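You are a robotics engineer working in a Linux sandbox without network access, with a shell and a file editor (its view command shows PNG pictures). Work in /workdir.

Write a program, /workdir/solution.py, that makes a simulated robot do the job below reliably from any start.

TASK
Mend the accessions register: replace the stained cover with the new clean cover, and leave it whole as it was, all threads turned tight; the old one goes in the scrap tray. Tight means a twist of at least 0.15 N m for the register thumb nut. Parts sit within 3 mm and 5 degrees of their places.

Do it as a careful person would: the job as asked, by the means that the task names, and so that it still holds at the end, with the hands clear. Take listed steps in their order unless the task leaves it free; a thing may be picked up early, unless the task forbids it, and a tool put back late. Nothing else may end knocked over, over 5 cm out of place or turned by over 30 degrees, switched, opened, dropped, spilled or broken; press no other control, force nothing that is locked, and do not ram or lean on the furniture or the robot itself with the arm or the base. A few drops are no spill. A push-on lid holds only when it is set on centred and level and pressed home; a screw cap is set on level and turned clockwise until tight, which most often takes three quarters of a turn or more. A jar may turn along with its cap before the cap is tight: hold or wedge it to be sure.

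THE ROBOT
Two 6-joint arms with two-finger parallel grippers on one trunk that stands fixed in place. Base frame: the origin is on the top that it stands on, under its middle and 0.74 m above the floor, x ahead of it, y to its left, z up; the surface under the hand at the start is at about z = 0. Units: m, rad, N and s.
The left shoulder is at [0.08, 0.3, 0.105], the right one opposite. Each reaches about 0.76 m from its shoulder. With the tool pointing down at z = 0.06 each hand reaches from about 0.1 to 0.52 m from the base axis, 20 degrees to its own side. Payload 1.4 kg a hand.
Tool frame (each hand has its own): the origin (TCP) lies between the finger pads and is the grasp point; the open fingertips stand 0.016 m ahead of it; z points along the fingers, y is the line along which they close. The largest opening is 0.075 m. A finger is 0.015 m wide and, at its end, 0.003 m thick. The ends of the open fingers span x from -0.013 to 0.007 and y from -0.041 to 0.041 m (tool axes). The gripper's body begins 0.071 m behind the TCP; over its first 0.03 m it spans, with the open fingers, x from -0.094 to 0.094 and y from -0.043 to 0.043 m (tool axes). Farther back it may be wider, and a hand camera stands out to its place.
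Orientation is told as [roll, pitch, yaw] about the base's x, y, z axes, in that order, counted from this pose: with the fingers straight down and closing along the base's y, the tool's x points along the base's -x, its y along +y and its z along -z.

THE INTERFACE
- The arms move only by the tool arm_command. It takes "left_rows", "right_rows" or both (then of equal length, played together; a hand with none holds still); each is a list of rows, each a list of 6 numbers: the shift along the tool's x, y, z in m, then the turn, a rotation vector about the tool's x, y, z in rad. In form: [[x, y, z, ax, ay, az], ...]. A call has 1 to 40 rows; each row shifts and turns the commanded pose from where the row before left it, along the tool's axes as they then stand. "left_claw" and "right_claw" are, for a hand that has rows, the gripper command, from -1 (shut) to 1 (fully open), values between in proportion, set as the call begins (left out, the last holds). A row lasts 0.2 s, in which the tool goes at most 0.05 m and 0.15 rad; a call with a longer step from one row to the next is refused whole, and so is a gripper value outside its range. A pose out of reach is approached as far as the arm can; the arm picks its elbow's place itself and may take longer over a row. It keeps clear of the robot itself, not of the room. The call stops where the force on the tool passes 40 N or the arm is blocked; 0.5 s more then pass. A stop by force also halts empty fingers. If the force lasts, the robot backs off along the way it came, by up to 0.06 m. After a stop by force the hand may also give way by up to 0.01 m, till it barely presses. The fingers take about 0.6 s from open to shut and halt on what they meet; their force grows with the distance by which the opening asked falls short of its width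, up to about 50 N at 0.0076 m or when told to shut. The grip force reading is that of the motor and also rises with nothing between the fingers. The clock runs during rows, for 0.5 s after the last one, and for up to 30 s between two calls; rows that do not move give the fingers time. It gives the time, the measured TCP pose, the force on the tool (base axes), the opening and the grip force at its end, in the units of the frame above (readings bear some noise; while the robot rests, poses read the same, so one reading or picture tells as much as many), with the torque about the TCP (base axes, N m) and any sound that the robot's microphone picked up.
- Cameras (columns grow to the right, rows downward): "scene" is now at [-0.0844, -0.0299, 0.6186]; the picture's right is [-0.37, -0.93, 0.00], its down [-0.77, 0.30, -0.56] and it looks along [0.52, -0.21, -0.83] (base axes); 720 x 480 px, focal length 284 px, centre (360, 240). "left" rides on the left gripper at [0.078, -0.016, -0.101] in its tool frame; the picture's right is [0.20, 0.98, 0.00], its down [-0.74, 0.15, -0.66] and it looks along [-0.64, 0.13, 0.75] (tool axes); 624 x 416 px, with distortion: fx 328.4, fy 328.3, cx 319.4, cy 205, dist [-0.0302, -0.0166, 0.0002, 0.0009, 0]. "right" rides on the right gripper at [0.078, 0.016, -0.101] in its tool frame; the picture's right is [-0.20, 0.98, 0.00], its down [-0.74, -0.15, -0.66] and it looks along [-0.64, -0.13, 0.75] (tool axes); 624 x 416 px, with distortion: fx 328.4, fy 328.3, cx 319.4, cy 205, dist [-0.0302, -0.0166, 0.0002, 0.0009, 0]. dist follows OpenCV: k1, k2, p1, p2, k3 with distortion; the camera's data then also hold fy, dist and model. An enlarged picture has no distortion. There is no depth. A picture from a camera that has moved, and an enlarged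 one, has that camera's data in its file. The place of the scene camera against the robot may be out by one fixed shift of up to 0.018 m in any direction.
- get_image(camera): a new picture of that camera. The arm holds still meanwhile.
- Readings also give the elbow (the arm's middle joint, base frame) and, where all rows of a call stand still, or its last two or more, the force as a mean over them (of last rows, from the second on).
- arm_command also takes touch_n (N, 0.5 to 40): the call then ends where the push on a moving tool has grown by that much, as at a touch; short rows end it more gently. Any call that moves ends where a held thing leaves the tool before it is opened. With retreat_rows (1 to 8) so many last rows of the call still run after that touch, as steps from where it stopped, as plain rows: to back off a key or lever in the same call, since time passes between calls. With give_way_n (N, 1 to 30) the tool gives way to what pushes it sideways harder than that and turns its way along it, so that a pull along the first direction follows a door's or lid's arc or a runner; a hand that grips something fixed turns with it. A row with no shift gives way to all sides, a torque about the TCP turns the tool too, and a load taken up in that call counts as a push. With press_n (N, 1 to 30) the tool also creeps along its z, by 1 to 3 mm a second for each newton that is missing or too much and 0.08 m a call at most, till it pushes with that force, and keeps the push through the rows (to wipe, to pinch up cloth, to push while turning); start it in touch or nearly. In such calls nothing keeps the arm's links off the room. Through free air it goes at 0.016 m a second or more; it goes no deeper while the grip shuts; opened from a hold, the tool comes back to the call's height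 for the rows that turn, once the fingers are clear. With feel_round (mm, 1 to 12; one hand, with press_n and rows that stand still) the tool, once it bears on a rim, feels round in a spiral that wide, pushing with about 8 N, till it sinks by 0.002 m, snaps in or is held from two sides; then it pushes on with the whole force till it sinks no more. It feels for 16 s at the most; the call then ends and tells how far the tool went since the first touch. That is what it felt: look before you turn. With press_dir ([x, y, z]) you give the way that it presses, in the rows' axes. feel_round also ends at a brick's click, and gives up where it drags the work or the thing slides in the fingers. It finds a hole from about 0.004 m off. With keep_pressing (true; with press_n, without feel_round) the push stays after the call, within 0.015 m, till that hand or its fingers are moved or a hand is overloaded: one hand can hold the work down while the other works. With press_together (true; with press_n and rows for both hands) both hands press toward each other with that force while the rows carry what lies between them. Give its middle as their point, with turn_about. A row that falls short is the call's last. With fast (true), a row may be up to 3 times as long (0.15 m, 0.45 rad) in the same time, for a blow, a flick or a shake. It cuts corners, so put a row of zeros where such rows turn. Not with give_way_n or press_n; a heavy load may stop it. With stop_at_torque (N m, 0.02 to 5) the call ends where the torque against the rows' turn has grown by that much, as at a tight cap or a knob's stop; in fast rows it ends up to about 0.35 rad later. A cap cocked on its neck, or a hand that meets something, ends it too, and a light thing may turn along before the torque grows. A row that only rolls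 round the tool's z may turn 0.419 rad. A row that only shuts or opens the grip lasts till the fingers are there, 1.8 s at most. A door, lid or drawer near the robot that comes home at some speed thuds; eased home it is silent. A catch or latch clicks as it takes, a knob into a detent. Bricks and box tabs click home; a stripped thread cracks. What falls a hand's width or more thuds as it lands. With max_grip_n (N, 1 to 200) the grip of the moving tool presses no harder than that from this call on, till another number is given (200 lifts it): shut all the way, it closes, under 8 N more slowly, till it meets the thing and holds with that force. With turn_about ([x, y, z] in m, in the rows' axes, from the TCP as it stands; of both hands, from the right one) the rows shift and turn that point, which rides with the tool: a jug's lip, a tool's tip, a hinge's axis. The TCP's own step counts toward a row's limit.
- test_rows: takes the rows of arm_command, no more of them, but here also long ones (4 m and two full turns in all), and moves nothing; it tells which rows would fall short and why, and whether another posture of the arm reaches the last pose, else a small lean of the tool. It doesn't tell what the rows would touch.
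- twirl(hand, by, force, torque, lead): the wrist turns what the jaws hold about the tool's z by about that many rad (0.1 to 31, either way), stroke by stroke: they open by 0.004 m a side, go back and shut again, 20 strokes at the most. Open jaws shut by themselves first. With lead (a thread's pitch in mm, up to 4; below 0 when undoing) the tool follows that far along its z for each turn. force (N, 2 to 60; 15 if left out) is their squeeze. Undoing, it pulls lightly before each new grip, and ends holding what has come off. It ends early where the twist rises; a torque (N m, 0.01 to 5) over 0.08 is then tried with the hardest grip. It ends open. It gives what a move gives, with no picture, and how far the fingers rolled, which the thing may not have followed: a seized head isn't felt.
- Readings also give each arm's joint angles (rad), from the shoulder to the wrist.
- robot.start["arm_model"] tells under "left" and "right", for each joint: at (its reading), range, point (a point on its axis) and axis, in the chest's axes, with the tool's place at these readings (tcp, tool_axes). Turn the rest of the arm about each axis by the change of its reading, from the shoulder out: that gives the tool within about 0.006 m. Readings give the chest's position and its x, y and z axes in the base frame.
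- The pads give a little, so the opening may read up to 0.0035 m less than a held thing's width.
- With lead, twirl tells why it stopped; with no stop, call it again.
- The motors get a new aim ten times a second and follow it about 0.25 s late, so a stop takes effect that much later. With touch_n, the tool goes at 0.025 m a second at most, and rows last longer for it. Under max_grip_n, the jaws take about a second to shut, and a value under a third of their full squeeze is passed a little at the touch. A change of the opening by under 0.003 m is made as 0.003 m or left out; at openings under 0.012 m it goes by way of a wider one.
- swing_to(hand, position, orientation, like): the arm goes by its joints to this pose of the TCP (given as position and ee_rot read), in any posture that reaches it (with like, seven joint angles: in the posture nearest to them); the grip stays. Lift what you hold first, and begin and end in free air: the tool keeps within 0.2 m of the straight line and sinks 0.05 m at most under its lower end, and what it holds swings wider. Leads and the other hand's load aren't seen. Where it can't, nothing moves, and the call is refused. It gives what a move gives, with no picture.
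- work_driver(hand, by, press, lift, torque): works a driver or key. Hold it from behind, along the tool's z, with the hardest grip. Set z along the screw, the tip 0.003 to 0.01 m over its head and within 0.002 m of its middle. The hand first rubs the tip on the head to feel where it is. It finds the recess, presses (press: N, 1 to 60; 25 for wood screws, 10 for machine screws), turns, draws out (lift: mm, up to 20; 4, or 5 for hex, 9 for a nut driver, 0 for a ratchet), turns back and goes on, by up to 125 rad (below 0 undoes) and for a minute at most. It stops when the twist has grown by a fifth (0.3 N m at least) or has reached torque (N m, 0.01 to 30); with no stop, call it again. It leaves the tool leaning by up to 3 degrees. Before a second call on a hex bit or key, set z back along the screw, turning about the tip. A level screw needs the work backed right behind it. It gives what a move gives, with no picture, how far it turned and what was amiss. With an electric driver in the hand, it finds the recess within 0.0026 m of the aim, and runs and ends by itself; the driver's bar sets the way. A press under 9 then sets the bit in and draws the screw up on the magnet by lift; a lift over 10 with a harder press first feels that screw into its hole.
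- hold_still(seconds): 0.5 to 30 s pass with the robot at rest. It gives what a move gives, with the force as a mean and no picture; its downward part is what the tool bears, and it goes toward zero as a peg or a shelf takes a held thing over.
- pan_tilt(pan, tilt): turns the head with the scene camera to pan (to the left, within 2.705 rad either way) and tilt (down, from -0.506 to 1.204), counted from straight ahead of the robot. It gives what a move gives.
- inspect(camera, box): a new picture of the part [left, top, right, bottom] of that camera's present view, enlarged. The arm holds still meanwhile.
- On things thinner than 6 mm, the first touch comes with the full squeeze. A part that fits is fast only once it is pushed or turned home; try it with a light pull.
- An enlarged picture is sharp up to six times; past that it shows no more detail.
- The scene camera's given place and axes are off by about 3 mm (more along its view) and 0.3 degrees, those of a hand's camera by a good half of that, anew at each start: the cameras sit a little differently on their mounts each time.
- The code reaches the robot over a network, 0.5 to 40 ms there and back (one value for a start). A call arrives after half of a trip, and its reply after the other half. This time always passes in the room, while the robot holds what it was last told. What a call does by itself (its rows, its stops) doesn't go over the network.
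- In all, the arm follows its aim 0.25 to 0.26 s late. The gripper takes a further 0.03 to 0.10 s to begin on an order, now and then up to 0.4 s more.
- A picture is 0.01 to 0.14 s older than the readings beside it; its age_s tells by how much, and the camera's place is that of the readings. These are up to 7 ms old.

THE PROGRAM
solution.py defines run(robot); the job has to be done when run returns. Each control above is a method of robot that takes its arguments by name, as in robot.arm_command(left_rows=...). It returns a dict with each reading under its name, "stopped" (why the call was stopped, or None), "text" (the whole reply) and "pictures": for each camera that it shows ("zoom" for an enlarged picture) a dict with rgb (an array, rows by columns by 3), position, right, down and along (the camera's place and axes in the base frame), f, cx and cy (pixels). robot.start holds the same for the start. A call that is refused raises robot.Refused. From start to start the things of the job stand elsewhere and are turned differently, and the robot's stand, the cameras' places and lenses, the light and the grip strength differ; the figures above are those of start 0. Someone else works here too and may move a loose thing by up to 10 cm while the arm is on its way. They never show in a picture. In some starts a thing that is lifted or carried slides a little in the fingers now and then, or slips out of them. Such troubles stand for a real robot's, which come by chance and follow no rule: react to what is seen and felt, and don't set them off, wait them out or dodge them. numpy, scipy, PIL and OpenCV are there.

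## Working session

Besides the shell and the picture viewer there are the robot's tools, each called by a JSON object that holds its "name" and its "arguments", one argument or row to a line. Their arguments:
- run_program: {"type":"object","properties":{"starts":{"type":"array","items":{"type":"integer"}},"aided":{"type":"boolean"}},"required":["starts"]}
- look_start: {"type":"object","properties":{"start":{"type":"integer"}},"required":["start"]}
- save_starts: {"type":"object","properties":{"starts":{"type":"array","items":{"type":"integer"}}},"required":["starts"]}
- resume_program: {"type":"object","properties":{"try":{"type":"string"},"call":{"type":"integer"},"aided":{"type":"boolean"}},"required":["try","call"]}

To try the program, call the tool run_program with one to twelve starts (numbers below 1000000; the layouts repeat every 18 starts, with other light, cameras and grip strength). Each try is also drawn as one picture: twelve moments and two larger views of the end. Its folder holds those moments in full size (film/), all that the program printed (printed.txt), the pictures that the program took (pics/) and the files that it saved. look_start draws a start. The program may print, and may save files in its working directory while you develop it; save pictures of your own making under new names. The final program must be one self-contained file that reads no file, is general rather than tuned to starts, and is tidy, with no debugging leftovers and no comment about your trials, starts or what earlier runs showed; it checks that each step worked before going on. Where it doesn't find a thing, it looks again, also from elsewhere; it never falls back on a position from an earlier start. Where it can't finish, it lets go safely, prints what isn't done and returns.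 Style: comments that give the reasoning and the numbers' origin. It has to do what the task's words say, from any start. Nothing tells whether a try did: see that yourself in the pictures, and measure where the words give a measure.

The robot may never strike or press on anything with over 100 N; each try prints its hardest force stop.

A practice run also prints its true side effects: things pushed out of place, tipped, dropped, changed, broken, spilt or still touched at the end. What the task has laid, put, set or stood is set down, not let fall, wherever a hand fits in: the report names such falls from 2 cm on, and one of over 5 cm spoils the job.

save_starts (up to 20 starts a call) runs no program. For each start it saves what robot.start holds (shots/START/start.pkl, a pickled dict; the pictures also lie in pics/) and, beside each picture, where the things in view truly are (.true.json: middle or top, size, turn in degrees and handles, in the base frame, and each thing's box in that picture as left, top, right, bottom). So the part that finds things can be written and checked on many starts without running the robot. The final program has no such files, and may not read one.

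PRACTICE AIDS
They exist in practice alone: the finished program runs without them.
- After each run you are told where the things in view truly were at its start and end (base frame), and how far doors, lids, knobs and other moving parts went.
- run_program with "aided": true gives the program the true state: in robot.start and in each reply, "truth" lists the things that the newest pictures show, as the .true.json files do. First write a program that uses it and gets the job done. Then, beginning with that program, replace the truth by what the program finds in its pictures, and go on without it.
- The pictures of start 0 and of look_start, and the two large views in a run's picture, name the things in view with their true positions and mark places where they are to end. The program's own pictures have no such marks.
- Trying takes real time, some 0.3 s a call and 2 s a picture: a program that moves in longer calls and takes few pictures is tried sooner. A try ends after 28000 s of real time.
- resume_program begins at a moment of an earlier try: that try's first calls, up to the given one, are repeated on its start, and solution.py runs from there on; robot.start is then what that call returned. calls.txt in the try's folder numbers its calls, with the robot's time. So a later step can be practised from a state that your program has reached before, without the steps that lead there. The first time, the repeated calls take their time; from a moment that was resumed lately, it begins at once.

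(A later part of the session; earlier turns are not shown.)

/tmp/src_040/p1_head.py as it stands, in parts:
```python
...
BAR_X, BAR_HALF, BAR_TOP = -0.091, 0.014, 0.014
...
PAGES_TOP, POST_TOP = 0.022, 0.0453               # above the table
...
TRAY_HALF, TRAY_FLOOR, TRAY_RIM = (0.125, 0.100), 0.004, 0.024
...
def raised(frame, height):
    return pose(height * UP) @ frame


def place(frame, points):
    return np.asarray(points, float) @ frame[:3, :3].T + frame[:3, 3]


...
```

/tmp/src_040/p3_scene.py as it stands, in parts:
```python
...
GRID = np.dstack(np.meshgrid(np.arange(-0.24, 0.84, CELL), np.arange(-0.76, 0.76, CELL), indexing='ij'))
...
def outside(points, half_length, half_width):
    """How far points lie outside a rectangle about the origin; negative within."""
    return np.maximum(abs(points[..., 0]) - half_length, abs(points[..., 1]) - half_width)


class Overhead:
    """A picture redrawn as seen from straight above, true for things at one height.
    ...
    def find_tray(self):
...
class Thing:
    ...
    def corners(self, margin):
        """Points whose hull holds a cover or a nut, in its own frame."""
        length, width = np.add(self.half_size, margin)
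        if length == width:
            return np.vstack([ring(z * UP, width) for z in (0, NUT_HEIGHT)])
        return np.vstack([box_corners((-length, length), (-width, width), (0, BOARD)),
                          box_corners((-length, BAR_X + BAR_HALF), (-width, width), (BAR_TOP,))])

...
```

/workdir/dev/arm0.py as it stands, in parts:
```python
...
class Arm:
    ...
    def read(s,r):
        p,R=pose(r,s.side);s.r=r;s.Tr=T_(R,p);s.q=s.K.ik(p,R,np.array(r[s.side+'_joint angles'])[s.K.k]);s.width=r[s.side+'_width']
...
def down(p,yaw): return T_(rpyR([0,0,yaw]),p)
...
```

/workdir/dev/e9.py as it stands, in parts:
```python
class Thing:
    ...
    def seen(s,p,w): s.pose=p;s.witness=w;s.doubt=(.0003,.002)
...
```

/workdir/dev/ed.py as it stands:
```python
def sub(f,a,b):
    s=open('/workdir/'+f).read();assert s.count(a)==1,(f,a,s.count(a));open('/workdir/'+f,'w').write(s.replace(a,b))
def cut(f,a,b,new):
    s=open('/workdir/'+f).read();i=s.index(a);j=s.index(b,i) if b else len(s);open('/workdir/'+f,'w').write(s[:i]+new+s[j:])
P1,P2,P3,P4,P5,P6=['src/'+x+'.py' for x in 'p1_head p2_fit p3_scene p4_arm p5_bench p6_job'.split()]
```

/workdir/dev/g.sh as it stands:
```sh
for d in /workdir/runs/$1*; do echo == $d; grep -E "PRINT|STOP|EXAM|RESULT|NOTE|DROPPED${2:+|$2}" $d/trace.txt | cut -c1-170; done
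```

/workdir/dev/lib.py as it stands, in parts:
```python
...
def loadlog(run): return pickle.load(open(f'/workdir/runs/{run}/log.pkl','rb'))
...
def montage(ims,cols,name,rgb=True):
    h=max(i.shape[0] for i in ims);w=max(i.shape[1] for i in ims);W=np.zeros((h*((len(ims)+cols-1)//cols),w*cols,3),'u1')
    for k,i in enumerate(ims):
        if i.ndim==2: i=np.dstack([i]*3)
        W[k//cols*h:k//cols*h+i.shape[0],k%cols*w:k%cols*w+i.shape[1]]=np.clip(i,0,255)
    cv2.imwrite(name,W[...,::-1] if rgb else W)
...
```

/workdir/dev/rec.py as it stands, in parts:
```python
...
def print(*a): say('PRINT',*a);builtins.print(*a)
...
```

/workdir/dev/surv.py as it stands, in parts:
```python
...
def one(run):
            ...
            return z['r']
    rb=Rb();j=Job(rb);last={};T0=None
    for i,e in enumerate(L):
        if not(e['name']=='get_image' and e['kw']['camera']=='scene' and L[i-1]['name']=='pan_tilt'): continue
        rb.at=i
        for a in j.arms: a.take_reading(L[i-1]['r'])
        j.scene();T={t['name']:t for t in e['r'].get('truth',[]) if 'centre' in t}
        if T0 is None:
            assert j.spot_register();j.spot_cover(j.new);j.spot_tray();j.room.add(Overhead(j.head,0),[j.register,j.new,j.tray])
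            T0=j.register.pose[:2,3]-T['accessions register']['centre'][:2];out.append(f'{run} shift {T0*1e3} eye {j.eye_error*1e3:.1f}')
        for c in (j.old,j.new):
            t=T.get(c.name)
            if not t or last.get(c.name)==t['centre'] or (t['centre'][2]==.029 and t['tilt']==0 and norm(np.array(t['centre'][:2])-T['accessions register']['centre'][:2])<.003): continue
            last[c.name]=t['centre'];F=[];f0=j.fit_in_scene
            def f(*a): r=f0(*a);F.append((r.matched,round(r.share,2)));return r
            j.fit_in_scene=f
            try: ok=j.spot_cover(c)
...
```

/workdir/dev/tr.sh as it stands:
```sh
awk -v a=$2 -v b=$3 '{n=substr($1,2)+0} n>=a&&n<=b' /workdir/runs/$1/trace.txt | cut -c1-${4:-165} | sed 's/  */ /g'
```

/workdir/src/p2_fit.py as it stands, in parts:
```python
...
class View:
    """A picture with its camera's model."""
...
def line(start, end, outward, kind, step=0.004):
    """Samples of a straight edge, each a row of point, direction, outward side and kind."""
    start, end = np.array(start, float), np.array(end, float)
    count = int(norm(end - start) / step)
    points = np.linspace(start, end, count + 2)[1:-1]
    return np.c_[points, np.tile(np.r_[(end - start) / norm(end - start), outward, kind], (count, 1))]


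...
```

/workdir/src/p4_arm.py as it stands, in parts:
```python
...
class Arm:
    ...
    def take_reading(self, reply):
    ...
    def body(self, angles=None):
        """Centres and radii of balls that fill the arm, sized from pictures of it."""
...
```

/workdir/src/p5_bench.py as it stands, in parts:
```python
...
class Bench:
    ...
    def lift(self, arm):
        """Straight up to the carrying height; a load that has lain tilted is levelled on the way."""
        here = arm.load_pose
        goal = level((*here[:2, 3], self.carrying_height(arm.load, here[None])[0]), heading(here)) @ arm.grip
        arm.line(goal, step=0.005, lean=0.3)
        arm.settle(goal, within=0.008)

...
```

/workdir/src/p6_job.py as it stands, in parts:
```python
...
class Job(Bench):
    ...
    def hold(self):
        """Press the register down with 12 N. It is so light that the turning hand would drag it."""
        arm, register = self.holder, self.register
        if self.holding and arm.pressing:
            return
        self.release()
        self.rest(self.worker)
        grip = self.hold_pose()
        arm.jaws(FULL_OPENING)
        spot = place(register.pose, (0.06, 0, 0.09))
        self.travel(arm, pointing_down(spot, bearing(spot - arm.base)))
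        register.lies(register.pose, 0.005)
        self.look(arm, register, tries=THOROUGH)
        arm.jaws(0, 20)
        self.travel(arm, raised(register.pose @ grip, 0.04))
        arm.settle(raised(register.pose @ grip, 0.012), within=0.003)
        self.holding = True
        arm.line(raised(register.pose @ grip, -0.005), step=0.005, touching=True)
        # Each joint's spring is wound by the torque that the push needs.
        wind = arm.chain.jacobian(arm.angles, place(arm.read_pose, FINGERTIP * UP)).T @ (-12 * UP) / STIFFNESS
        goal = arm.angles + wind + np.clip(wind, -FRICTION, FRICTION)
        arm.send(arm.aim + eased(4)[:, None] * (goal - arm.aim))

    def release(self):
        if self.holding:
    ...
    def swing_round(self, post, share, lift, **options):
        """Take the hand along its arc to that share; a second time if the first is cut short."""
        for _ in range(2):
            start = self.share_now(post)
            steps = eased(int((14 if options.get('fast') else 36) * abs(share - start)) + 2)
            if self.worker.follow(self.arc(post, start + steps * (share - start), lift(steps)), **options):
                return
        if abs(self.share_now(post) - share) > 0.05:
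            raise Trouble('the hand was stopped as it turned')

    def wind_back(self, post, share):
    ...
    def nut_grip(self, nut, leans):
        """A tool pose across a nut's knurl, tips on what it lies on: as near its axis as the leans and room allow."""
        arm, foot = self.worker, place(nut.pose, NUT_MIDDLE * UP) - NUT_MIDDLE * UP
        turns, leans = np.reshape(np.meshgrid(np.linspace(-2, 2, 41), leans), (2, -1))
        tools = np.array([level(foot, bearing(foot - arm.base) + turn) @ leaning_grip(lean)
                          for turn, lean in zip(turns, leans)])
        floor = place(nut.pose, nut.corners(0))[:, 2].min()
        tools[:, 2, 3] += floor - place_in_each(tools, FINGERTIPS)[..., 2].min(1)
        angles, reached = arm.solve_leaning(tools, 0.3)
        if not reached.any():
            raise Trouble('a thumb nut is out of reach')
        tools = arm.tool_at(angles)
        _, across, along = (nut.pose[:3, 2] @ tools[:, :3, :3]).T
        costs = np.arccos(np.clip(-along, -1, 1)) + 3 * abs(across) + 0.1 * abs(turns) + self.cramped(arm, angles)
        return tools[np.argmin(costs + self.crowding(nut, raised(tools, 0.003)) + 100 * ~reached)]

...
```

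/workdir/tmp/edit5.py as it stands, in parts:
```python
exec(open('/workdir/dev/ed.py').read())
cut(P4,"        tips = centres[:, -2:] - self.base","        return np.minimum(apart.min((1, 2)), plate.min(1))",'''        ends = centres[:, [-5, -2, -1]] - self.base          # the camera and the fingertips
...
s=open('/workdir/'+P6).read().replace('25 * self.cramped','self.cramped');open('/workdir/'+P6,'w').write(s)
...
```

```bash
cd /workdir && sed -i 's/\[j.register,j.new,j.tray\])/[t for t in (j.register,j.new,j.tray) if t.pose is not None])/' dev/surv.py && time OMP_NUM_THREADS=1 OPENBLAS_NUM_THREADS=1 python dev/surv.py 040 041 2>&1 | tail -42
```

```text
040_start1 shift [-8.85   7.306] eye -2.6.....
040_start110 shift [9.895 5.563] eye -0.1.
  390 stain nozoom d [0. 0. 0.] tilt 0 true z0.011 t0 []
040_start122 shift [-2.135 -9.037] eye 1.2.....
  164 clean nozoom d [0. 0. 0.] tilt 0 true z0.007 t0 []
  269 stain True d [-2. -0.  4.] tilt 1 true z0.029 t0 [(389, 0.87)]
040_start124 shift [  3.682 -12.253] eye 1.9..
040_start125 shift [ 3.549 -6.344] eye 5.9....
  4 clean nozoom d [0. 0. 0.] tilt 0 true z0.007 t0 []
040_start13 shift [-5.453 -6.679] eye 2.0....
  4 clean True d [ 4.  2. -0.] tilt 0 true z0.007 t0 [(397, 0.99)]
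040_start6 shift [12.874 -6.093] eye -2.4.
040_start9 shift [ 1.855 11.769] eye 6.8......
  177 stain True d [-2. -0.  4.] tilt 1 true z0.029 t0 [(398, 0.87)]
041_start11 shift [-9.889 -1.45 ] eye -1.9.
041_start124 shift [  3.682 -12.253] eye 1.9...
041_start13 shift [-5.453 -6.68 ] eye 2.0.....
  4 clean True d [4. 2. 0.] tilt 0 true z0.007 t0 [(400, 1.0)]
041_start17 shift [14.267 -8.486] eye 1.0.
  4 clean nozoom d [0. 0. 0.] tilt 0 true z0.007 t0 []
  169 clean True d [4. 3. 0.] tilt 0 true z0.007 t0 [(323, 1.0)]
  193 stain True d [-2. -1. -4.] tilt 0 true z0.011 t0 [(357, 0.85)]
041_start3 shift [ 4.909 -2.405] eye 2.6....
041_start4 shift [-4.051 -5.637] eye 0.4.....
041_start6 shift [12.862 -6.087] eye -2.4...
  187 stain True d [ 0. -1. -4.] tilt 0 true z0.011 t0 [(361, 0.82)]
041_start7 shift [-0.262  9.474] eye 4.6....
real	2m28.842s
user	4m7.793s
sys	0m1.726s
```

```bash
cd /workdir && cat > dev/moved.py <<'E'
import pickle,sys,numpy as np
for run in sys.argv[1:]:
    L=pickle.load(open(f'/workdir/runs/{run}/log.pkl','rb'))['log'];p=None;out=[]
    for e in L:
        t=[t for t in e['r'].get('truth',[]) if t['name']=='accessions register' and 'centre' in t]
        if not t: continue
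        q=np.r_[np.array(t[0]['centre'][:2])*1e3,t[0]['yaw']]
        if p is not None and abs((q-p+180)%360-180).max()>2.5: out.append(f"{e['n']}:{(q-p).round().astype(int).tolist()}")
        p=q
    print(run,*out)
E
python dev/moved.py $(ls runs | grep -E "^04[01]"); bash dev/g.sh 041_start3 'SURVEY|====='; bash dev/g.sh 041_start6 '====='
```

```text
040_start1
040_start110
040_start122
040_start124
040_start125
040_start13 109:[3, -3, -6] 368:[64, -56, 322]
040_start6
040_start9
041_start11
041_start124
041_start13
041_start17
041_start3 369:[-17, 7, -14]
041_start4
041_start6
041_start7
== /workdir/runs/041_start3
[0 0] ===== find_things
[7 16] ===== draw_near_new_cover
[8 17] ===== take_nuts_off
[144 331] ===== scrap_old_cover
[165 370] DROPPED stained cover 9 22
[165 370] PRINT Trouble: the stained cover has slipped or was stopped on its way
[169 376] DROPPED stained cover 4 6
[170 380] STOP stopped in row 17 (right hand): the force on the tool changed by as much as was asked; the commanded pose now 
[180 393] SURVEY stain est [ 395 -104   28] -80 t0 true [ 389 -101   30] -80.0 t1; clean est [287 261   7] 1 t0 true [283 262   7] 1.0 t0;
[185 398] SURVEY stain est [ 395 -104   28] -80 t0 true [ 389 -101   30] -80.0 t1; clean est [287 261   7] 1 t0 true [283 262   7] 1.0 t0;
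[201 427] PRINT Trouble: the right hand cannot reach
[218 452] SURVEY stain est [378 -56  28] -73 t0 true [373 -53  30] -74.0 t1; clean est [287 261   7] 1 t0 true [283 262   7] 1.0 t0;
[224 460] SURVEY stain est [378 -56  28] -73 t0 true [373 -53  30] -74.0 t1; clean est [287 261   7] 1 t0 true [283 262   7] 1.0 t0;
[249 504] SURVEY stain est [ 350 -294    7] -89 t0 true [ 344 -290   11] -90.0 t0; clean est [287 261   7] 1 t0 true [283 262   7] 1.0 t0;
[250 509] ===== fit_new_cover
[286 579] ===== put_nuts_on
[337 662] DROPPED thumb nut 5 6
[337 662] PRINT Trouble: the thumb nut has slipped or was stopped on its way
[339 666] STOP stopped in row 14 (left hand): the force on the tool changed by as much as was asked; the commanded pose now l
[351 686] SURVEY stain est [ 350 -294    7] -89 t0 true [ 344 -290   11] -90.0 t0; clean est [357   3  29] -74 t0 true [353   6  29] -74.0 t0;
[353 691] SURVEY
[362 712] EXAM from [363. 101.  44.] to [363.8 104.6  47.2] tilt 47 true [([206, 84, 7], 0), ([361, 105, 47], 46)]
[369 744] PRINT Trouble: the jaws missed a thumb nut
[377 754] SURVEY stain est [ 350 -294    7] -89 t0 true [ 344 -290   11] -90.0 t0; clean est [343  11  29] -87 t0 true [339  14  29] -87.0 t0;
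[379 758] SURVEY
[388 781] EXAM from [354. 111.  44.] to [355.5 112.7  40.3] tilt 180 true [([206, 84, 7], 0), ([351, 113, 43], 180)]
[404 828] SURVEY
[413 848] EXAM from [331. 154.   8.] to [333.2 157.2  10.3] tilt 91 true [([206, 84, 7], 0), ([331, 158, 13], 90)]
[429 899] SURVEY
[438 919] EXAM from [296. 189.   8.] to [297.  190.2   6. ] tilt 1 true [([206, 84, 7], 0), ([293, 192, 7], 0)]
[670 1376] ===== tighten_in_turn
[705 1428] ===== check_all
[713 1442] SURVEY stain est [ 350 -294    7] -89 t0 true [ 344 -290   11] -90.0 t0;
== /workdir/runs/041_start6
[0 0] ===== find_things
[7 16] ===== draw_near_new_cover
[8 17] ===== take_nuts_off
[71 177] DROPPED thumb nut 2 7
[71 177] PRINT Trouble: the thumb nut has slipped or was stopped on its way
[73 181] STOP stopped in row 15 (left hand): the force on the tool changed by as much as was asked; the commanded pose now l
[156 378] ===== scrap_old_cover
[191 441] ===== fit_new_cover
[218 489] DROPPED clean cover 2 5
[218 489] PRINT Trouble: the clean cover has slipped or was stopped on its way
[220 494] STOP stopped in row 20 (left hand): the force on the tool changed by as much as was asked; the commanded pose now l
[245 536] DROPPED clean cover 3 5
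[245 536] PRINT Trouble: the clean cover has slipped or was stopped on its way
[247 541] STOP stopped in row 18 (left hand): the force on the tool changed by as much as was asked; the commanded pose now l
[317 712] ===== put_nuts_on
[329 738] EXAM from [465. 236.   8.] to [464.5 238.2   4.9] tilt 178 true [([453, 238, 7], 180), ([343, 235, 7], 0)]
[354 807] EXAM from [445. 255.   8.] to [444.4 258.6  10.9] tilt 91 true [([434, 260, 13], 90), ([343, 235, 7], 0)]
[381 876] EXAM from [428. 266.   8.] to [428.2 268.3   6.2] tilt 2 true [([417, 269, 7], 0), ([343, 235, 7], 0)]
[489 1107] STOP stopped in row 11 (right hand): the force on the tool passed its limit at 40 N (the readings are from after th
[604 1350] ===== tighten_in_turn
[659 1438] ===== check_all
```

```bash
cd /workdir && bash dev/tr.sh 041_start3 186 203; echo; bash dev/tr.sh 041_start3 362 371; echo; bash dev/tr.sh 041_start6 478 497
```

```text
[187 410] mv r 26 tcp [375.7 -15.6 86.8] miss [-1.4 -1.4 -3.8] [ 1 6 6 4 7 15] w 50.300 F [-3. -1.9 -0.6] Mz 0.040
[188 410] fit register_edges OK 192 0.650 [ 0.2 -3.3 -4. ] [ 0.1 -0. -0. ]
[189 412] mv r 2 tcp [373.4 -14.8 51.1] miss [ 0.6 -0.9 -8.3] [-1 17 5 -8 6 4] w 50.300 F [7. 5.1 0.4] Mz -0.050
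[190 412] fit register_edges OK 181 0.720 [ 0.3 1.3 -0.8] [-0.2 0.1 0.1]
[191 413] mv r 1 tcp [372.5 -14.5 41.6] miss [-0.5 -0.8 -0.8] [0 2 1 3 3 6] w 50.300 F [5.4 5.1 1.3] Mz -0.030
[191 413] > take right stained cover 0.028 50
[193 415] fit register_edges OK 135 0.780 [-0.5 0.5 -0.3] [-0.1 0.1 -0. ]
[194 417] mv r 7 tcp [373.3 -13.9 64.5] miss [ 0.8 0.2 -2.8] [-3 5 3 -7 -8 -5] w 27.300 F [-1.2 -1. -3.6] Mz -0.040
[195 417] fit cover_edges OK 175 0.790 [-0. -0.1 0. ] [-0. -0. -0.]
[195 417] > carry right 
[195 417] > move_load right 
[196 422] mv r 16 tcp [ 347.6 -205.6 67. ] miss [ 1.8 -2.9 -0.4] [-5 -1 1 -5 9 -7] w 27.300 F [4.5 2.9 0.2] Mz -0.060
[197 422] fit cover_edges OK 192 0.860 [ 0.1 0. -0.1] [ 0.1 0. -0. ]
[198 422] > carry right 
[198 422] > move_load right 
[199 427] mv r 17 tcp [ 455.9 -254.5 65.2] miss [-1.3 -0.7 -1.8] [-3 3 3 1 -3 -8] w 27.300 F [-5.7 1.3 -3. ] Mz 0.030
[200 427] fit cover_edges OK 182 0.790 [-0. -0. -0.] [-0. -0. 0.]
[201 427] > carry right 
[201 427] > move_load right 
[201 427] PRINT Trouble: the right hand cannot reach
[201 427] > start_afresh
[201 427] > set_down right
[202 427] fit cover_edges OK 183 0.780 [-0. -0. 0.1] [-0. -0. 0.]
[203 430] mv r 1 tcp [ 457.1 -254.9 66. ] miss [ 1.4 -0.5 -1.2] [ 0 7 -7 2 3 5] w 27.300 F [ 4.2 0.4 -0.7] Mz 0.020
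[203 430] > carry right 
[203 430] > move_load right 

[362 712] EXAM from [363. 101. 44.] to [363.8 104.6 47.2] tilt 47 true [([206, 84, 7], 0), ([361, 105, 47], 46)]
[362 712] > turn_over thumb nut
[363 734] mv l 13 tcp [354.9 104. 122.1] miss [ 0.1 -0.3 2.4] [ 1 0 -9 9 2 3] w 75.000 F [ 2.8 -2.4 1.5] Mz -0.060
[364 736] mv l 3 tcp [355.7 104.4 74.7] miss [ 0.9 0.2 -0. ] [ -1 9 -12 11 2 0] w 52.000 F [-0.3 -0.8 1.4] Mz 0.030
[365 737] mv l 2 tcp [352.9 105.4 59. ] miss [-1.9 1.2 -0.7] [ 1 -5 7 1 1 -1] w 52.000 F [ 0.3 -0.4 1.7] Mz 0.040
[366 738] mv l 1 tcp [356.3 104.3 61.4] miss [1.5 0. 1.7] [-2 -2 -2 -2 1 0] w 52.000 F [-3.1 3.1 -1.4] Mz -0.010
[367 740] mv l 1 tcp [352.7 104.6 58.4] miss [-2.1 0.4 -1.3] [ 2 -3 7 0 -2 -3] w 52.000 F [-0.5 0.3 1.9] Mz 0.010
[368 742] mv l 5 T tcp [355.6 104.7 43.7] miss [ 0.9 0.5 -2. ] [ -2 4 5 -11 1 1] w 52.000 F [-0.6 0.4 1.6] Mz -0.050
[369 744] PRINT Trouble: the jaws missed a thumb nut
[369 744] > start_afresh
[371 747] mv l 4 tcp [359.1 104.2 86.4] miss [-0.5 0.1 0.1] [ 0 -3 3 -2 -2 -2] w 52.100 F [ 0.3 0.9 -2.8] Mz -0.020

[479 1084] mv l 15 F T tcp [471. 126. 58.2] miss [0.8 0.1 0.4] [ -4 -8 10 -15 -8 10] w 23.500 F [ 4.2 -1.5 0.3] Mz 0.100
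[479 1084] > tighten 1
[481 1089] mv l 15 F tcp [468.7 123.4 58.4] miss [-0.2 0.8 0.6] [ 0 -7 9 -8 4 -7] w 52.400 F [ 6.3 -1. 1.7] Mz -0.010
[482 1089] fit register_edges OK 123 0.860 [-0.2 -0. -0.3] [ 0.1 -0. -0. ]
[484 1092] mv l 2 T tcp [469.7 125. 56.6] miss [ 1. 2.4 -1.3] [ -4 -5 12 -12 4 8] w 23.400 F [-3.1 1.7 -0.4] Mz 0.100
[485 1095] mv l 9 T tcp [468.4 123.3 57. ] miss [ 1. 0.2 -0.9] [ -2 -4 11 -11 0 15] w 23.400 F [-2.3 0.9 0.1] Mz 0.070
[486 1098] mv l 9 T tcp [467.9 123.9 57.2] miss [ 1.3 -0.7 -0.6] [ -1 -12 22 -24 -3 3] w 23.400 F [-5.7 1.7 -1.4] Mz 0.070
[487 1101] mv l 9 T tcp [469.7 124.5 58.5] miss [ 2.4 -1.7 0.7] [ 1 -15 21 -29 0 1] w 23.200 F [ 7.9 -3.1 1.5] Mz 0.050
[488 1104] mv l 9 T tcp [470. 124.4 58.6] miss [ 1.2 -2.2 0.8] [ 3 -14 19 -25 -1 0] w 23.200 F [ 6.3 -3.9 1.7] Mz 0.060
[489 1107] STOP stopped in row 11 (right hand): the force on the tool passed its limit at 40 N (the readings are from after th
[490 1108] mv l 13 F tcp [458.9 138.4 59.4] miss [-9.9 15.7 1.6] [ 19 210 -349 155 12 -1464] w 52.400 F [-5.8 2.9 -1.5] Mz 0.000
[491 1111] mv l 7 F tcp [463.8 118.6 55.7] miss [-5. -4. -2.1] [ 7 13 -10 20 -13 -16] w 52.400 F [ 4.9 -0.9 0.5] Mz -0.040
[492 1111] fit register_edges OK 71 0.430 [-1. 0.7 0.9] [-0.1 0.2 -0.3]
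[493 1112] mv l 1 tcp [466.4 121.4 55.1] miss [-2.4 -2. -2.6] [ 4 15 -13 15 -3 -15] w 52.400 F [ 4.9 -1.8 1.5] Mz -0.010
[494 1114] mv l 1 tcp [467.3 122. 55. ] miss [-1.5 -1.3 -2.8] [ 4 9 -4 7 0 1] w 52.400 F [ 4.6 -1.3 2. ] Mz -0.070
[495 1115] mv l 1 tcp [469.6 123.7 56.6] miss [ 0.9 0.4 -1.2] [-1 3 0 -4 1 -1] w 52.400 F [ 4.8 -2.2 -0.3] Mz 0.020
[497 1118] mv l 2 T tcp [468.1 123.6 54.9] miss [-0.5 0.4 -2.8] [-1 10 -5 6 -1 -3] w 23.700 F [-7.3 1.8 0.3] Mz 0.080
```

```bash
cd /workdir && python - <<'E'
exec(open('/workdir/dev/lib.py').read())
L=loadlog('041_start6')['log']
for e in L:
    if 464<=e['n']<=500 and 'right_position' in e['r']:
        r=e['r'];print(e['n'],e['name'][:4],'F' if e['kw'].get('fast') else ' ',np.round(np.array(r['right_position'])*1e3,1),r['right_wrist_force'],np.round(r['left_joint angles'],2), (r['stopped'] or '')[:400])
E
grep -l "passed its limit" runs/03[3-9]*/trace.txt runs/04*/trace.txt
```

```text
464 arm_ F [309.3   8.7  36. ] [0.6, -0.3, 14.3] [0.31 0.54 0.   1.4  1.17 1.52 1.97] 
466 arm_   [309.3   8.7  36. ] [-0.5, -0.2, 14.2] [0.31 0.54 0.   1.4  1.16 1.53 1.98] 
467 arm_ F [309.3   8.7  36. ] [-0.9, 0.1, 15.1] [ 0.49  0.55  0.    1.39  1.17  1.51 -1.95] 
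468 arm_ F [309.5   8.9  36. ] [0.3, -0.6, 15.6] [0.31 0.54 0.   1.4  1.17 1.52 1.98] 
470 arm_   [309.5   8.9  36. ] [-0.9, -0.5, 14.8] [0.31 0.54 0.   1.4  1.16 1.52 1.98] 
471 arm_ F [309.5   8.9  36. ] [0.0, -0.6, 15.8] [ 0.49  0.55  0.    1.39  1.16  1.51 -1.95] 
472 arm_ F [309.5   8.9  36. ] [-0.6, -0.6, 14.3] [0.31 0.54 0.   1.4  1.17 1.52 1.97] 
474 arm_   [309.5   8.9  36. ] [1.0, -0.6, 14.4] [0.31 0.54 0.   1.4  1.16 1.52 1.98] 
475 arm_ F [309.5   8.9  36. ] [0.0, 0.1, 14.2] [ 0.49  0.55  0.    1.4   1.16  1.51 -1.95] 
476 arm_ F [309.5   8.9  36. ] [-0.6, -0.2, 15.0] [0.31 0.54 0.   1.4  1.16 1.52 1.98] 
478 arm_   [309.5   8.9  36. ] [0.7, -1.2, 15.2] [0.31 0.54 0.   1.4  1.16 1.52 1.98] 
479 arm_ F [309.5   8.9  36. ] [0.7, 0.7, 15.4] [ 0.49  0.55  0.    1.4   1.16  1.51 -1.95] 
480 arm_   [309.5   8.9  36. ] [0.8, -0.4, 15.5] [ 0.49  0.55  0.    1.4   1.16  1.51 -1.95] 
481 arm_ F [309.6   8.9  36. ] [0.0, -0.4, 15.0] [0.31 0.54 0.   1.4  1.16 1.52 1.97] 
483 arm_   [309.5   8.9  36. ] [-0.4, 0.1, 14.2] [0.31 0.54 0.   1.4  1.16 1.52 1.98] 
484 arm_   [309.5   8.9  36. ] [-0.3, -1.0, 14.3] [0.3  0.56 0.   1.39 1.16 1.52 1.9 ] 
485 arm_   [309.5   8.9  36. ] [0.3, -0.8, 14.3] [0.31 0.7  0.   1.15 1.25 1.52 1.1 ] 
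486 arm_   [309.5   8.9  36. ] [-0.3, 0.0, 14.3] [0.37 0.81 0.   0.96 1.33 1.52 0.34] 
487 arm_   [309.5   8.9  36. ] [-0.5, -0.7, 14.3] [ 0.44  0.8   0.    0.97  1.32  1.52 -0.41] 
488 arm_   [309.5   8.9  36. ] [-0.3, 0.3, 14.4] [ 0.49  0.68  0.    1.18  1.23  1.52 -1.19] 
489 arm_ F [311.7  10.6  38.1] [-1.2, 0.1, 3.3] [0.33 0.75 0.   1.05 1.32 1.53 0.59] stopped in row 11 (right hand): the force on the tool passed its limit at 40 N (the readings are from after the stop); the commanded pose is now the measured one
490 hold   [311.9  10.6  38.3] [-0.2, -0.6, 3.1] [0.33 0.76 0.   1.05 1.32 1.53 0.52] 
491 arm_ F [311.9  10.6  38.3] [-1.4, -0.5, 3.0] [0.32 0.56 0.   1.39 1.19 1.51 1.96] 
493 arm_   [311.9  10.6  38.3] [-1.0, -0.4, 2.3] [0.31 0.56 0.   1.39 1.18 1.52 1.97] 
494 arm_   [312.   10.6  38.3] [-1.7, -0.7, 2.7] [0.31 0.56 0.   1.4  1.18 1.52 1.98] 
495 arm_   [312.   10.6  38.3] [-0.6, -0.3, 3.0] [0.3  0.55 0.   1.4  1.17 1.52 1.98] 
496 arm_   [312.   10.6  38.3] [-1.2, -0.2, 2.1] [0.3  0.55 0.   1.4  1.17 1.52 1.98] 
497 arm_   [312.   10.6  38.4] [-1.0, -0.1, 1.8] [0.3  0.57 0.   1.37 1.18 1.52 1.89] 
498 arm_   [312.1  10.7  38.4] [-1.6, -0.1, 1.2] [0.31 0.71 0.   1.14 1.28 1.52 1.12] 
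499 arm_   [312.1  10.7  38.4] [-0.2, -1.7, 1.1] [0.31 0.71 0.   1.14 1.28 1.52 1.08] 
500 arm_   [312.1  10.7  38.4] [-0.8, -0.9, 1.7] [0.31 0.72 0.   1.03 1.4  1.52 1.08] 
runs/035_start112/trace.txt
runs/041_start6/trace.txt
```

```bash
cd /workdir && n=$(grep -m1 "passed its limit" runs/035_start112/trace.txt | sed 's/\[\([0-9]*\).*/\1/'); bash dev/tr.sh 035_start112 $((n-4)) $((n+2)); cat > /tmp/t.py <<'E'
exec(open('/workdir/dev/lib.py').read())
D=loadlog('041_start6');L=D['log']
class Rb: start=D['start']
j=Job(Rb());l,r=j.arms
e=[e for e in L if e['n']==488][0]
for a in j.arms: a.take_reading(e['r'])
c2,r2=r.body()
for n in (488,487,486,485,484,490):
    e=[e for e in L if e['n']==n][0];l.take_reading(e['r']);c,rr=l.body()
    d=cdist(c[0],c2[0])-rr[:,None]-r2;i=np.unravel_index(d.argmin(),d.shape);print(n,d.min().round(3),i,len(rr))
E
python /tmp/t.py
```

```text
[67 161] fit nut_edges OK 62 0.720 [ 0.1 -0. -0. ] [0. 0. 0.]
[67 161] > put_down left 0.052
[68 163] mv l 4 T tcp [138.3 89.4 25.4] miss [-0.7 -0.3 -0.5] [ 3 1 1 -2 0 4] w 23.700 F [ 1.1 -0.1 0.4] Mz -0.020
[69 165] mv l 3 T tcp [139.6 89.6 22.3] miss [ 0.5 -0.1 3.4] [ -2 -5 -10 15 -1 -1] w 23.700 F [ 0.3 -0.8 6.3] Mz 0.050
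[70 165] fit nut_edges OK 75 0.850 [0.1 0. 0. ] [-0. 0. 0.]
[71 166] STOP stopped in row 1 (left hand): the force on the tool passed its limit at 40 N (the readings are from after the 
[73 170] mv l 6 tcp [142.6 90.9 83.4] miss [ 0.9 -0.1 -2.9] [-4 12 1 -4 -2 -6] w 46.500 F [ 0.3 1.1 -3.1] Mz -0.010
488 0.074 (np.int64(21), np.int64(24)) 28
487 0.085 (np.int64(25), np.int64(24)) 28
486 0.06 (np.int64(23), np.int64(19)) 28
485 0.07 (np.int64(23), np.int64(19)) 28
484 0.101 (np.int64(24), np.int64(24)) 28
490 0.055 (np.int64(23), np.int64(19)) 28
```

```bash
cd /workdir && cat > dev/trayset.py <<'E'
import pickle,sys,os,numpy as np
from multiprocessing import Pool
def one(run):
    os.makedirs(f'/tmp/rp/{run}',exist_ok=True);os.chdir(f'/tmp/rp/{run}')
    G={'__name__':'x'};exec(open(f'/workdir/runs/{run}/solution.py').read(),G)
    L=pickle.load(open(f'/workdir/runs/{run}/log.pkl','rb'));out=[]
    class End(BaseException): pass
    class Rb:
        start=L['start'];i=0;Refused=type('Refused',(Exception,),{})
        def __getattr__(s,name):
            def f(**kw):
                if s.i>=len(L['log']): raise End
                e=L['log'][s.i];s.i+=1
                if e['name']!=name: print('diverged',run,s.i);raise End
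                return e['r']
            return f
    rb=Rb();f0=G['Job'].spot_tray;G['draw']=lambda *a:np.zeros((4,4,3),'u1');G['Rec'].save=lambda s:0;G['print']=lambda *a:0
    G['checkpoint']=lambda j,l:(G['RB'].hold_still(seconds=.5),l=='scrap_old_cover' and (_ for _ in ()).throw(End()))
    def f(s):
        b=s.tray.pose;r=f0(s);t=[t for t in L['log'][rb.i-1]['r'].get('truth',[]) if t['name']=='scrap tray' and 'centre' in t]
        out.append(dict(run=run,n=rb.i,view={**vars(s.head),'image':s.head.image.astype('u1')},before=b,after=s.tray.pose,load=any(a.load for a in s.arms),true=t[0]['centre'] if t else None));return r
    G['Job'].spot_tray=f
    try: G['run'](rb)
    except End: pass
    return out
runs=sorted(r for r in os.listdir('/workdir/runs') if r[:3] in('036','040','041'))
with Pool(2) as p: R=sum(p.map(one,runs,1),[])
pickle.dump(R,open('/workdir/tmp/trays.pkl','wb'));print(len(R))
E
time OMP_NUM_THREADS=1 OPENBLAS_NUM_THREADS=1 timeout 570 python dev/trayset.py 2>&1 | tail
```

```text
real	9m30.169s
user	0m0.515s
sys	0m0.229s
```

```bash
cd /workdir && pkill -f trayset; (OMP_NUM_THREADS=1 OPENBLAS_NUM_THREADS=1 nohup python dev/trayset.py > /tmp/trayset.out 2>&1 &) ; cat > /tmp/e.py <<'E'
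exec(open('/workdir/dev/ed.py').read())
sub(P6,'''        arm.line(raised(register.pose @ grip, -0.005), step=0.005, touching=True)
        # Each joint's spring is wound by the torque that the push needs.
        wind =''','''        arm.line(raised(register.pose @ grip, -0.005), step=0.005, touching=True)
        self.press()

    def press(self):
        """Wind each joint's spring by the torque that a push of 12 N needs."""
        arm = self.holder
        wind =''')
sub(P6,'"""Press the register down with 12 N. It is so light','"""Press the register down. It is so light')
sub(P6,'''lift(steps)), **options):
                return
        if abs''','''lift(steps)), **options):
                return
            if not self.holder.pressing:      # a stop slackens both arms
                self.press()
        if abs''')
sub(P6,'''        floor = place(nut.pose, nut.corners(0))[:, 2].min()
''','''        floor = place(nut.pose, nut.corners(0))[:, 2].min()
        if self.top and floor > PAGES_TOP and abs(place(inv(self.register.pose), foot)[0] - BAR_X) < BAR_HALF:
            floor = PAGES_TOP + BAR_TOP + 0.006       # any lower, fingers that straddle the bar would shut on it
''')
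E
python /tmp/e.py; sleep 560; cat /tmp/trayset.out; ls /tmp/rp | wc -l
```

```text
23
```

```bash
cd /workdir && sleep 100; cat /tmp/trayset.out; cat > dev/tray2.py <<'E'
exec(open('/workdir/dev/lib.py').read())
R=pickle.load(open('/workdir/tmp/trays.pkl','rb'));ims=[]
def score_at(o,frame):
    pts=(GRID-frame[:2,3])@frame[:2,:2];d=outside(pts,*TRAY_HALF);metal=o.grey|o.black|o.white
    rim,sur=abs(d+.012)<.012,abs(d-.012)<.012
    v=o.seen*(1.*metal-o.wood)
    return (v[rim].mean()-v[sur].mean())/2,o.seen[rim|sur].mean(),(o.seen&o.wood)[rim].mean()
for x in R:
    if x['before'] is None: continue
    v=View.__new__(View);v.__dict__.update(x['view']);v.image=v.image.astype('f4');o=Overhead(v,TRAY_RIM*.6);f,s=o.find_tray()
    d=norm(f[:2,3]-x['before'][:2,3])
    if x['load'] or d>.015:
        print(x['run'],x['n'],'L' if x['load'] else ' ','best %.2f d %.0f'%(s,d*1e3),'old %.2f seen %.2f wood %.2f'%score_at(o,x['before']),'true d %.0f'%(norm(np.array(x['true'][:2])-x['before'][:2,3])*1e3 if x['true'] else -1))
    if x['run']=='041_start3' and x['load']: im=v.image.copy();im[v.hidden>0]*=.6;ims.append(im)
montage(ims[:2],2,'/workdir/tmp/m.png')
E
OMP_NUM_THREADS=1 python dev/tray2.py
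```

```text
Traceback (most recent call last):
  File "/workdir/dev/tray2.py", line 2, in <module>
    R=pickle.load(open('/workdir/tmp/trays.pkl','rb'));ims=[]
EOFError: Ran out of input
```

View /workdir/tmp/m.png

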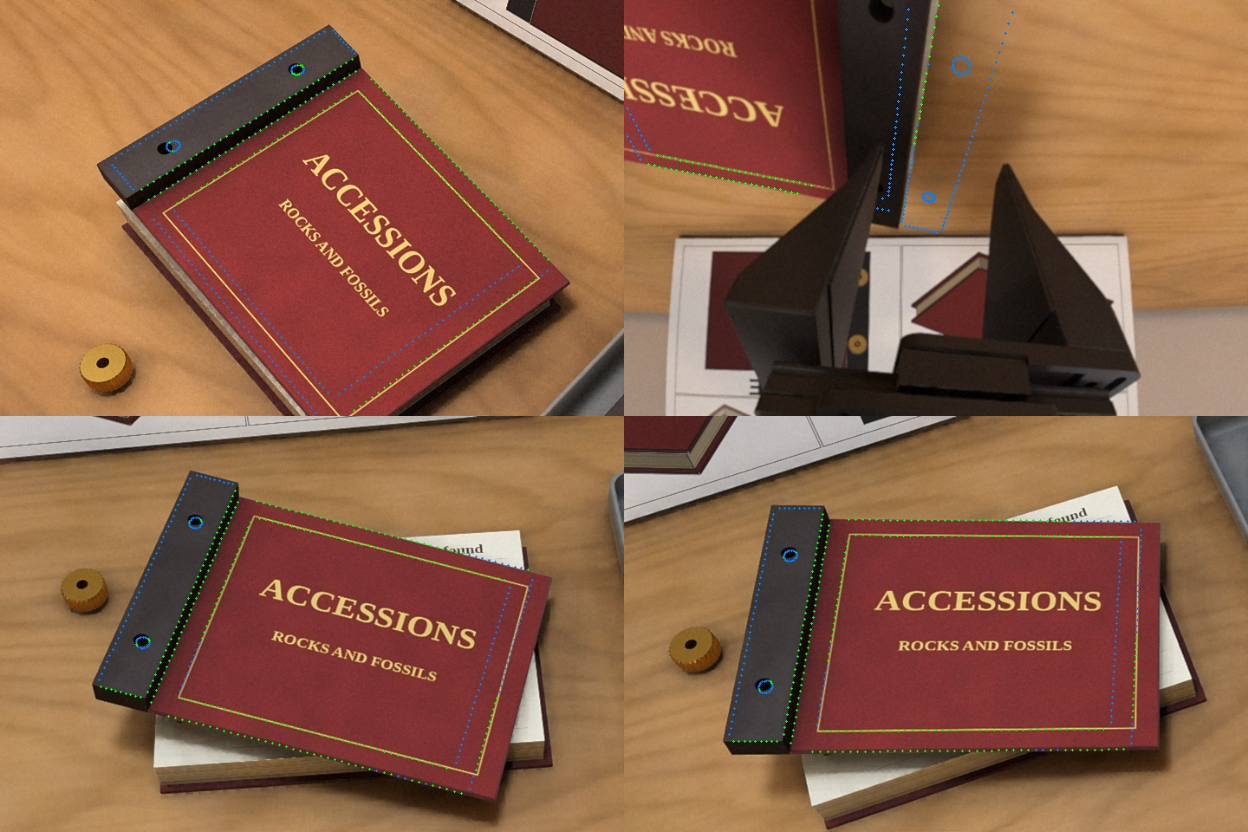

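```bash
cd /workdir; cat /tmp/trayset.out; ls -la tmp/trays.pkl; ps aux | grep python | head; wc -l src/*.py; cat dev/mk.sh; cat dev/trayset.py; cat dev/tray2.py
```

```text
178
-rw-r--r-- 1 agent agent 246184483 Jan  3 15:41 tmp/trays.pkl
agent    12195  0.0  0.0   4320  2676 ?        S    15:47   0:00 grep python
   134 src/p1_head.py
   287 src/p2_fit.py
   190 src/p3_scene.py
   395 src/p4_arm.py
   396 src/p5_bench.py
   770 src/p6_job.py
  2172 total
cd /workdir; cat src/p*.py dev/rec.py dev/$1 > solution.py
import pickle,sys,os,numpy as np
from multiprocessing import Pool
def one(run):
    os.makedirs(f'/tmp/rp/{run}',exist_ok=True);os.chdir(f'/tmp/rp/{run}')
    G={'__name__':'x'};exec(open(f'/workdir/runs/{run}/solution.py').read(),G)
    L=pickle.load(open(f'/workdir/runs/{run}/log.pkl','rb'));out=[]
    class End(BaseException): pass
    class Rb:
        start=L['start'];i=0;Refused=type('Refused',(Exception,),{})
        def __getattr__(s,name):
            def f(**kw):
                if s.i>=len(L['log']): raise End
                e=L['log'][s.i];s.i+=1
                if e['name']!=name: print('diverged',run,s.i);raise End
                return e['r']
            return f
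    rb=Rb();f0=G['Job'].spot_tray;G['draw']=lambda *a:np.zeros((4,4,3),'u1');G['Rec'].save=lambda s:0;G['print']=lambda *a:0
    G['checkpoint']=lambda j,l:(G['RB'].hold_still(seconds=.5),l=='scrap_old_cover' and (_ for _ in ()).throw(End()))
    def f(s):
        b=s.tray.pose;r=f0(s);t=[t for t in L['log'][rb.i-1]['r'].get('truth',[]) if t['name']=='scrap tray' and 'centre' in t]
        out.append(dict(run=run,n=rb.i,view={**vars(s.head),'image':s.head.image.astype('u1')},before=b,after=s.tray.pose,load=any(a.load for a in s.arms),true=t[0]['centre'] if t else None));return r
    G['Job'].spot_tray=f
    try: G['run'](rb)
    except End: pass
    return out
runs=sorted(r for r in os.listdir('/workdir/runs') if r[:3] in('036','040','041'))
with Pool(2) as p: R=sum(p.map(one,runs,1),[])
pickle.dump(R,open('/workdir/tmp/trays.pkl','wb'));print(len(R))
exec(open('/workdir/dev/lib.py').read())
R=pickle.load(open('/workdir/tmp/trays.pkl','rb'));ims=[]
def score_at(o,frame):
    pts=(GRID-frame[:2,3])@frame[:2,:2];d=outside(pts,*TRAY_HALF);metal=o.grey|o.black|o.white
    rim,sur=abs(d+.012)<.012,abs(d-.012)<.012
    v=o.seen*(1.*metal-o.wood)
    return (v[rim].mean()-v[sur].mean())/2,o.seen[rim|sur].mean(),(o.seen&o.wood)[rim].mean()
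for x in R:
    if x['before'] is None: continue
    v=View.__new__(View);v.__dict__.update(x['view']);v.image=v.image.astype('f4');o=Overhead(v,TRAY_RIM*.6);f,s=o.find_tray()
    d=norm(f[:2,3]-x['before'][:2,3])
    if x['load'] or d>.015:
        print(x['run'],x['n'],'L' if x['load'] else ' ','best %.2f d %.0f'%(s,d*1e3),'old %.2f seen %.2f wood %.2f'%score_at(o,x['before']),'true d %.0f'%(norm(np.array(x['true'][:2])-x['before'][:2,3])*1e3 if x['true'] else -1))
    if x['run']=='041_start3' and x['load']: im=v.image.copy();im[v.hidden>0]*=.6;ims.append(im)
montage(ims[:2],2,'/workdir/tmp/m.png')
```

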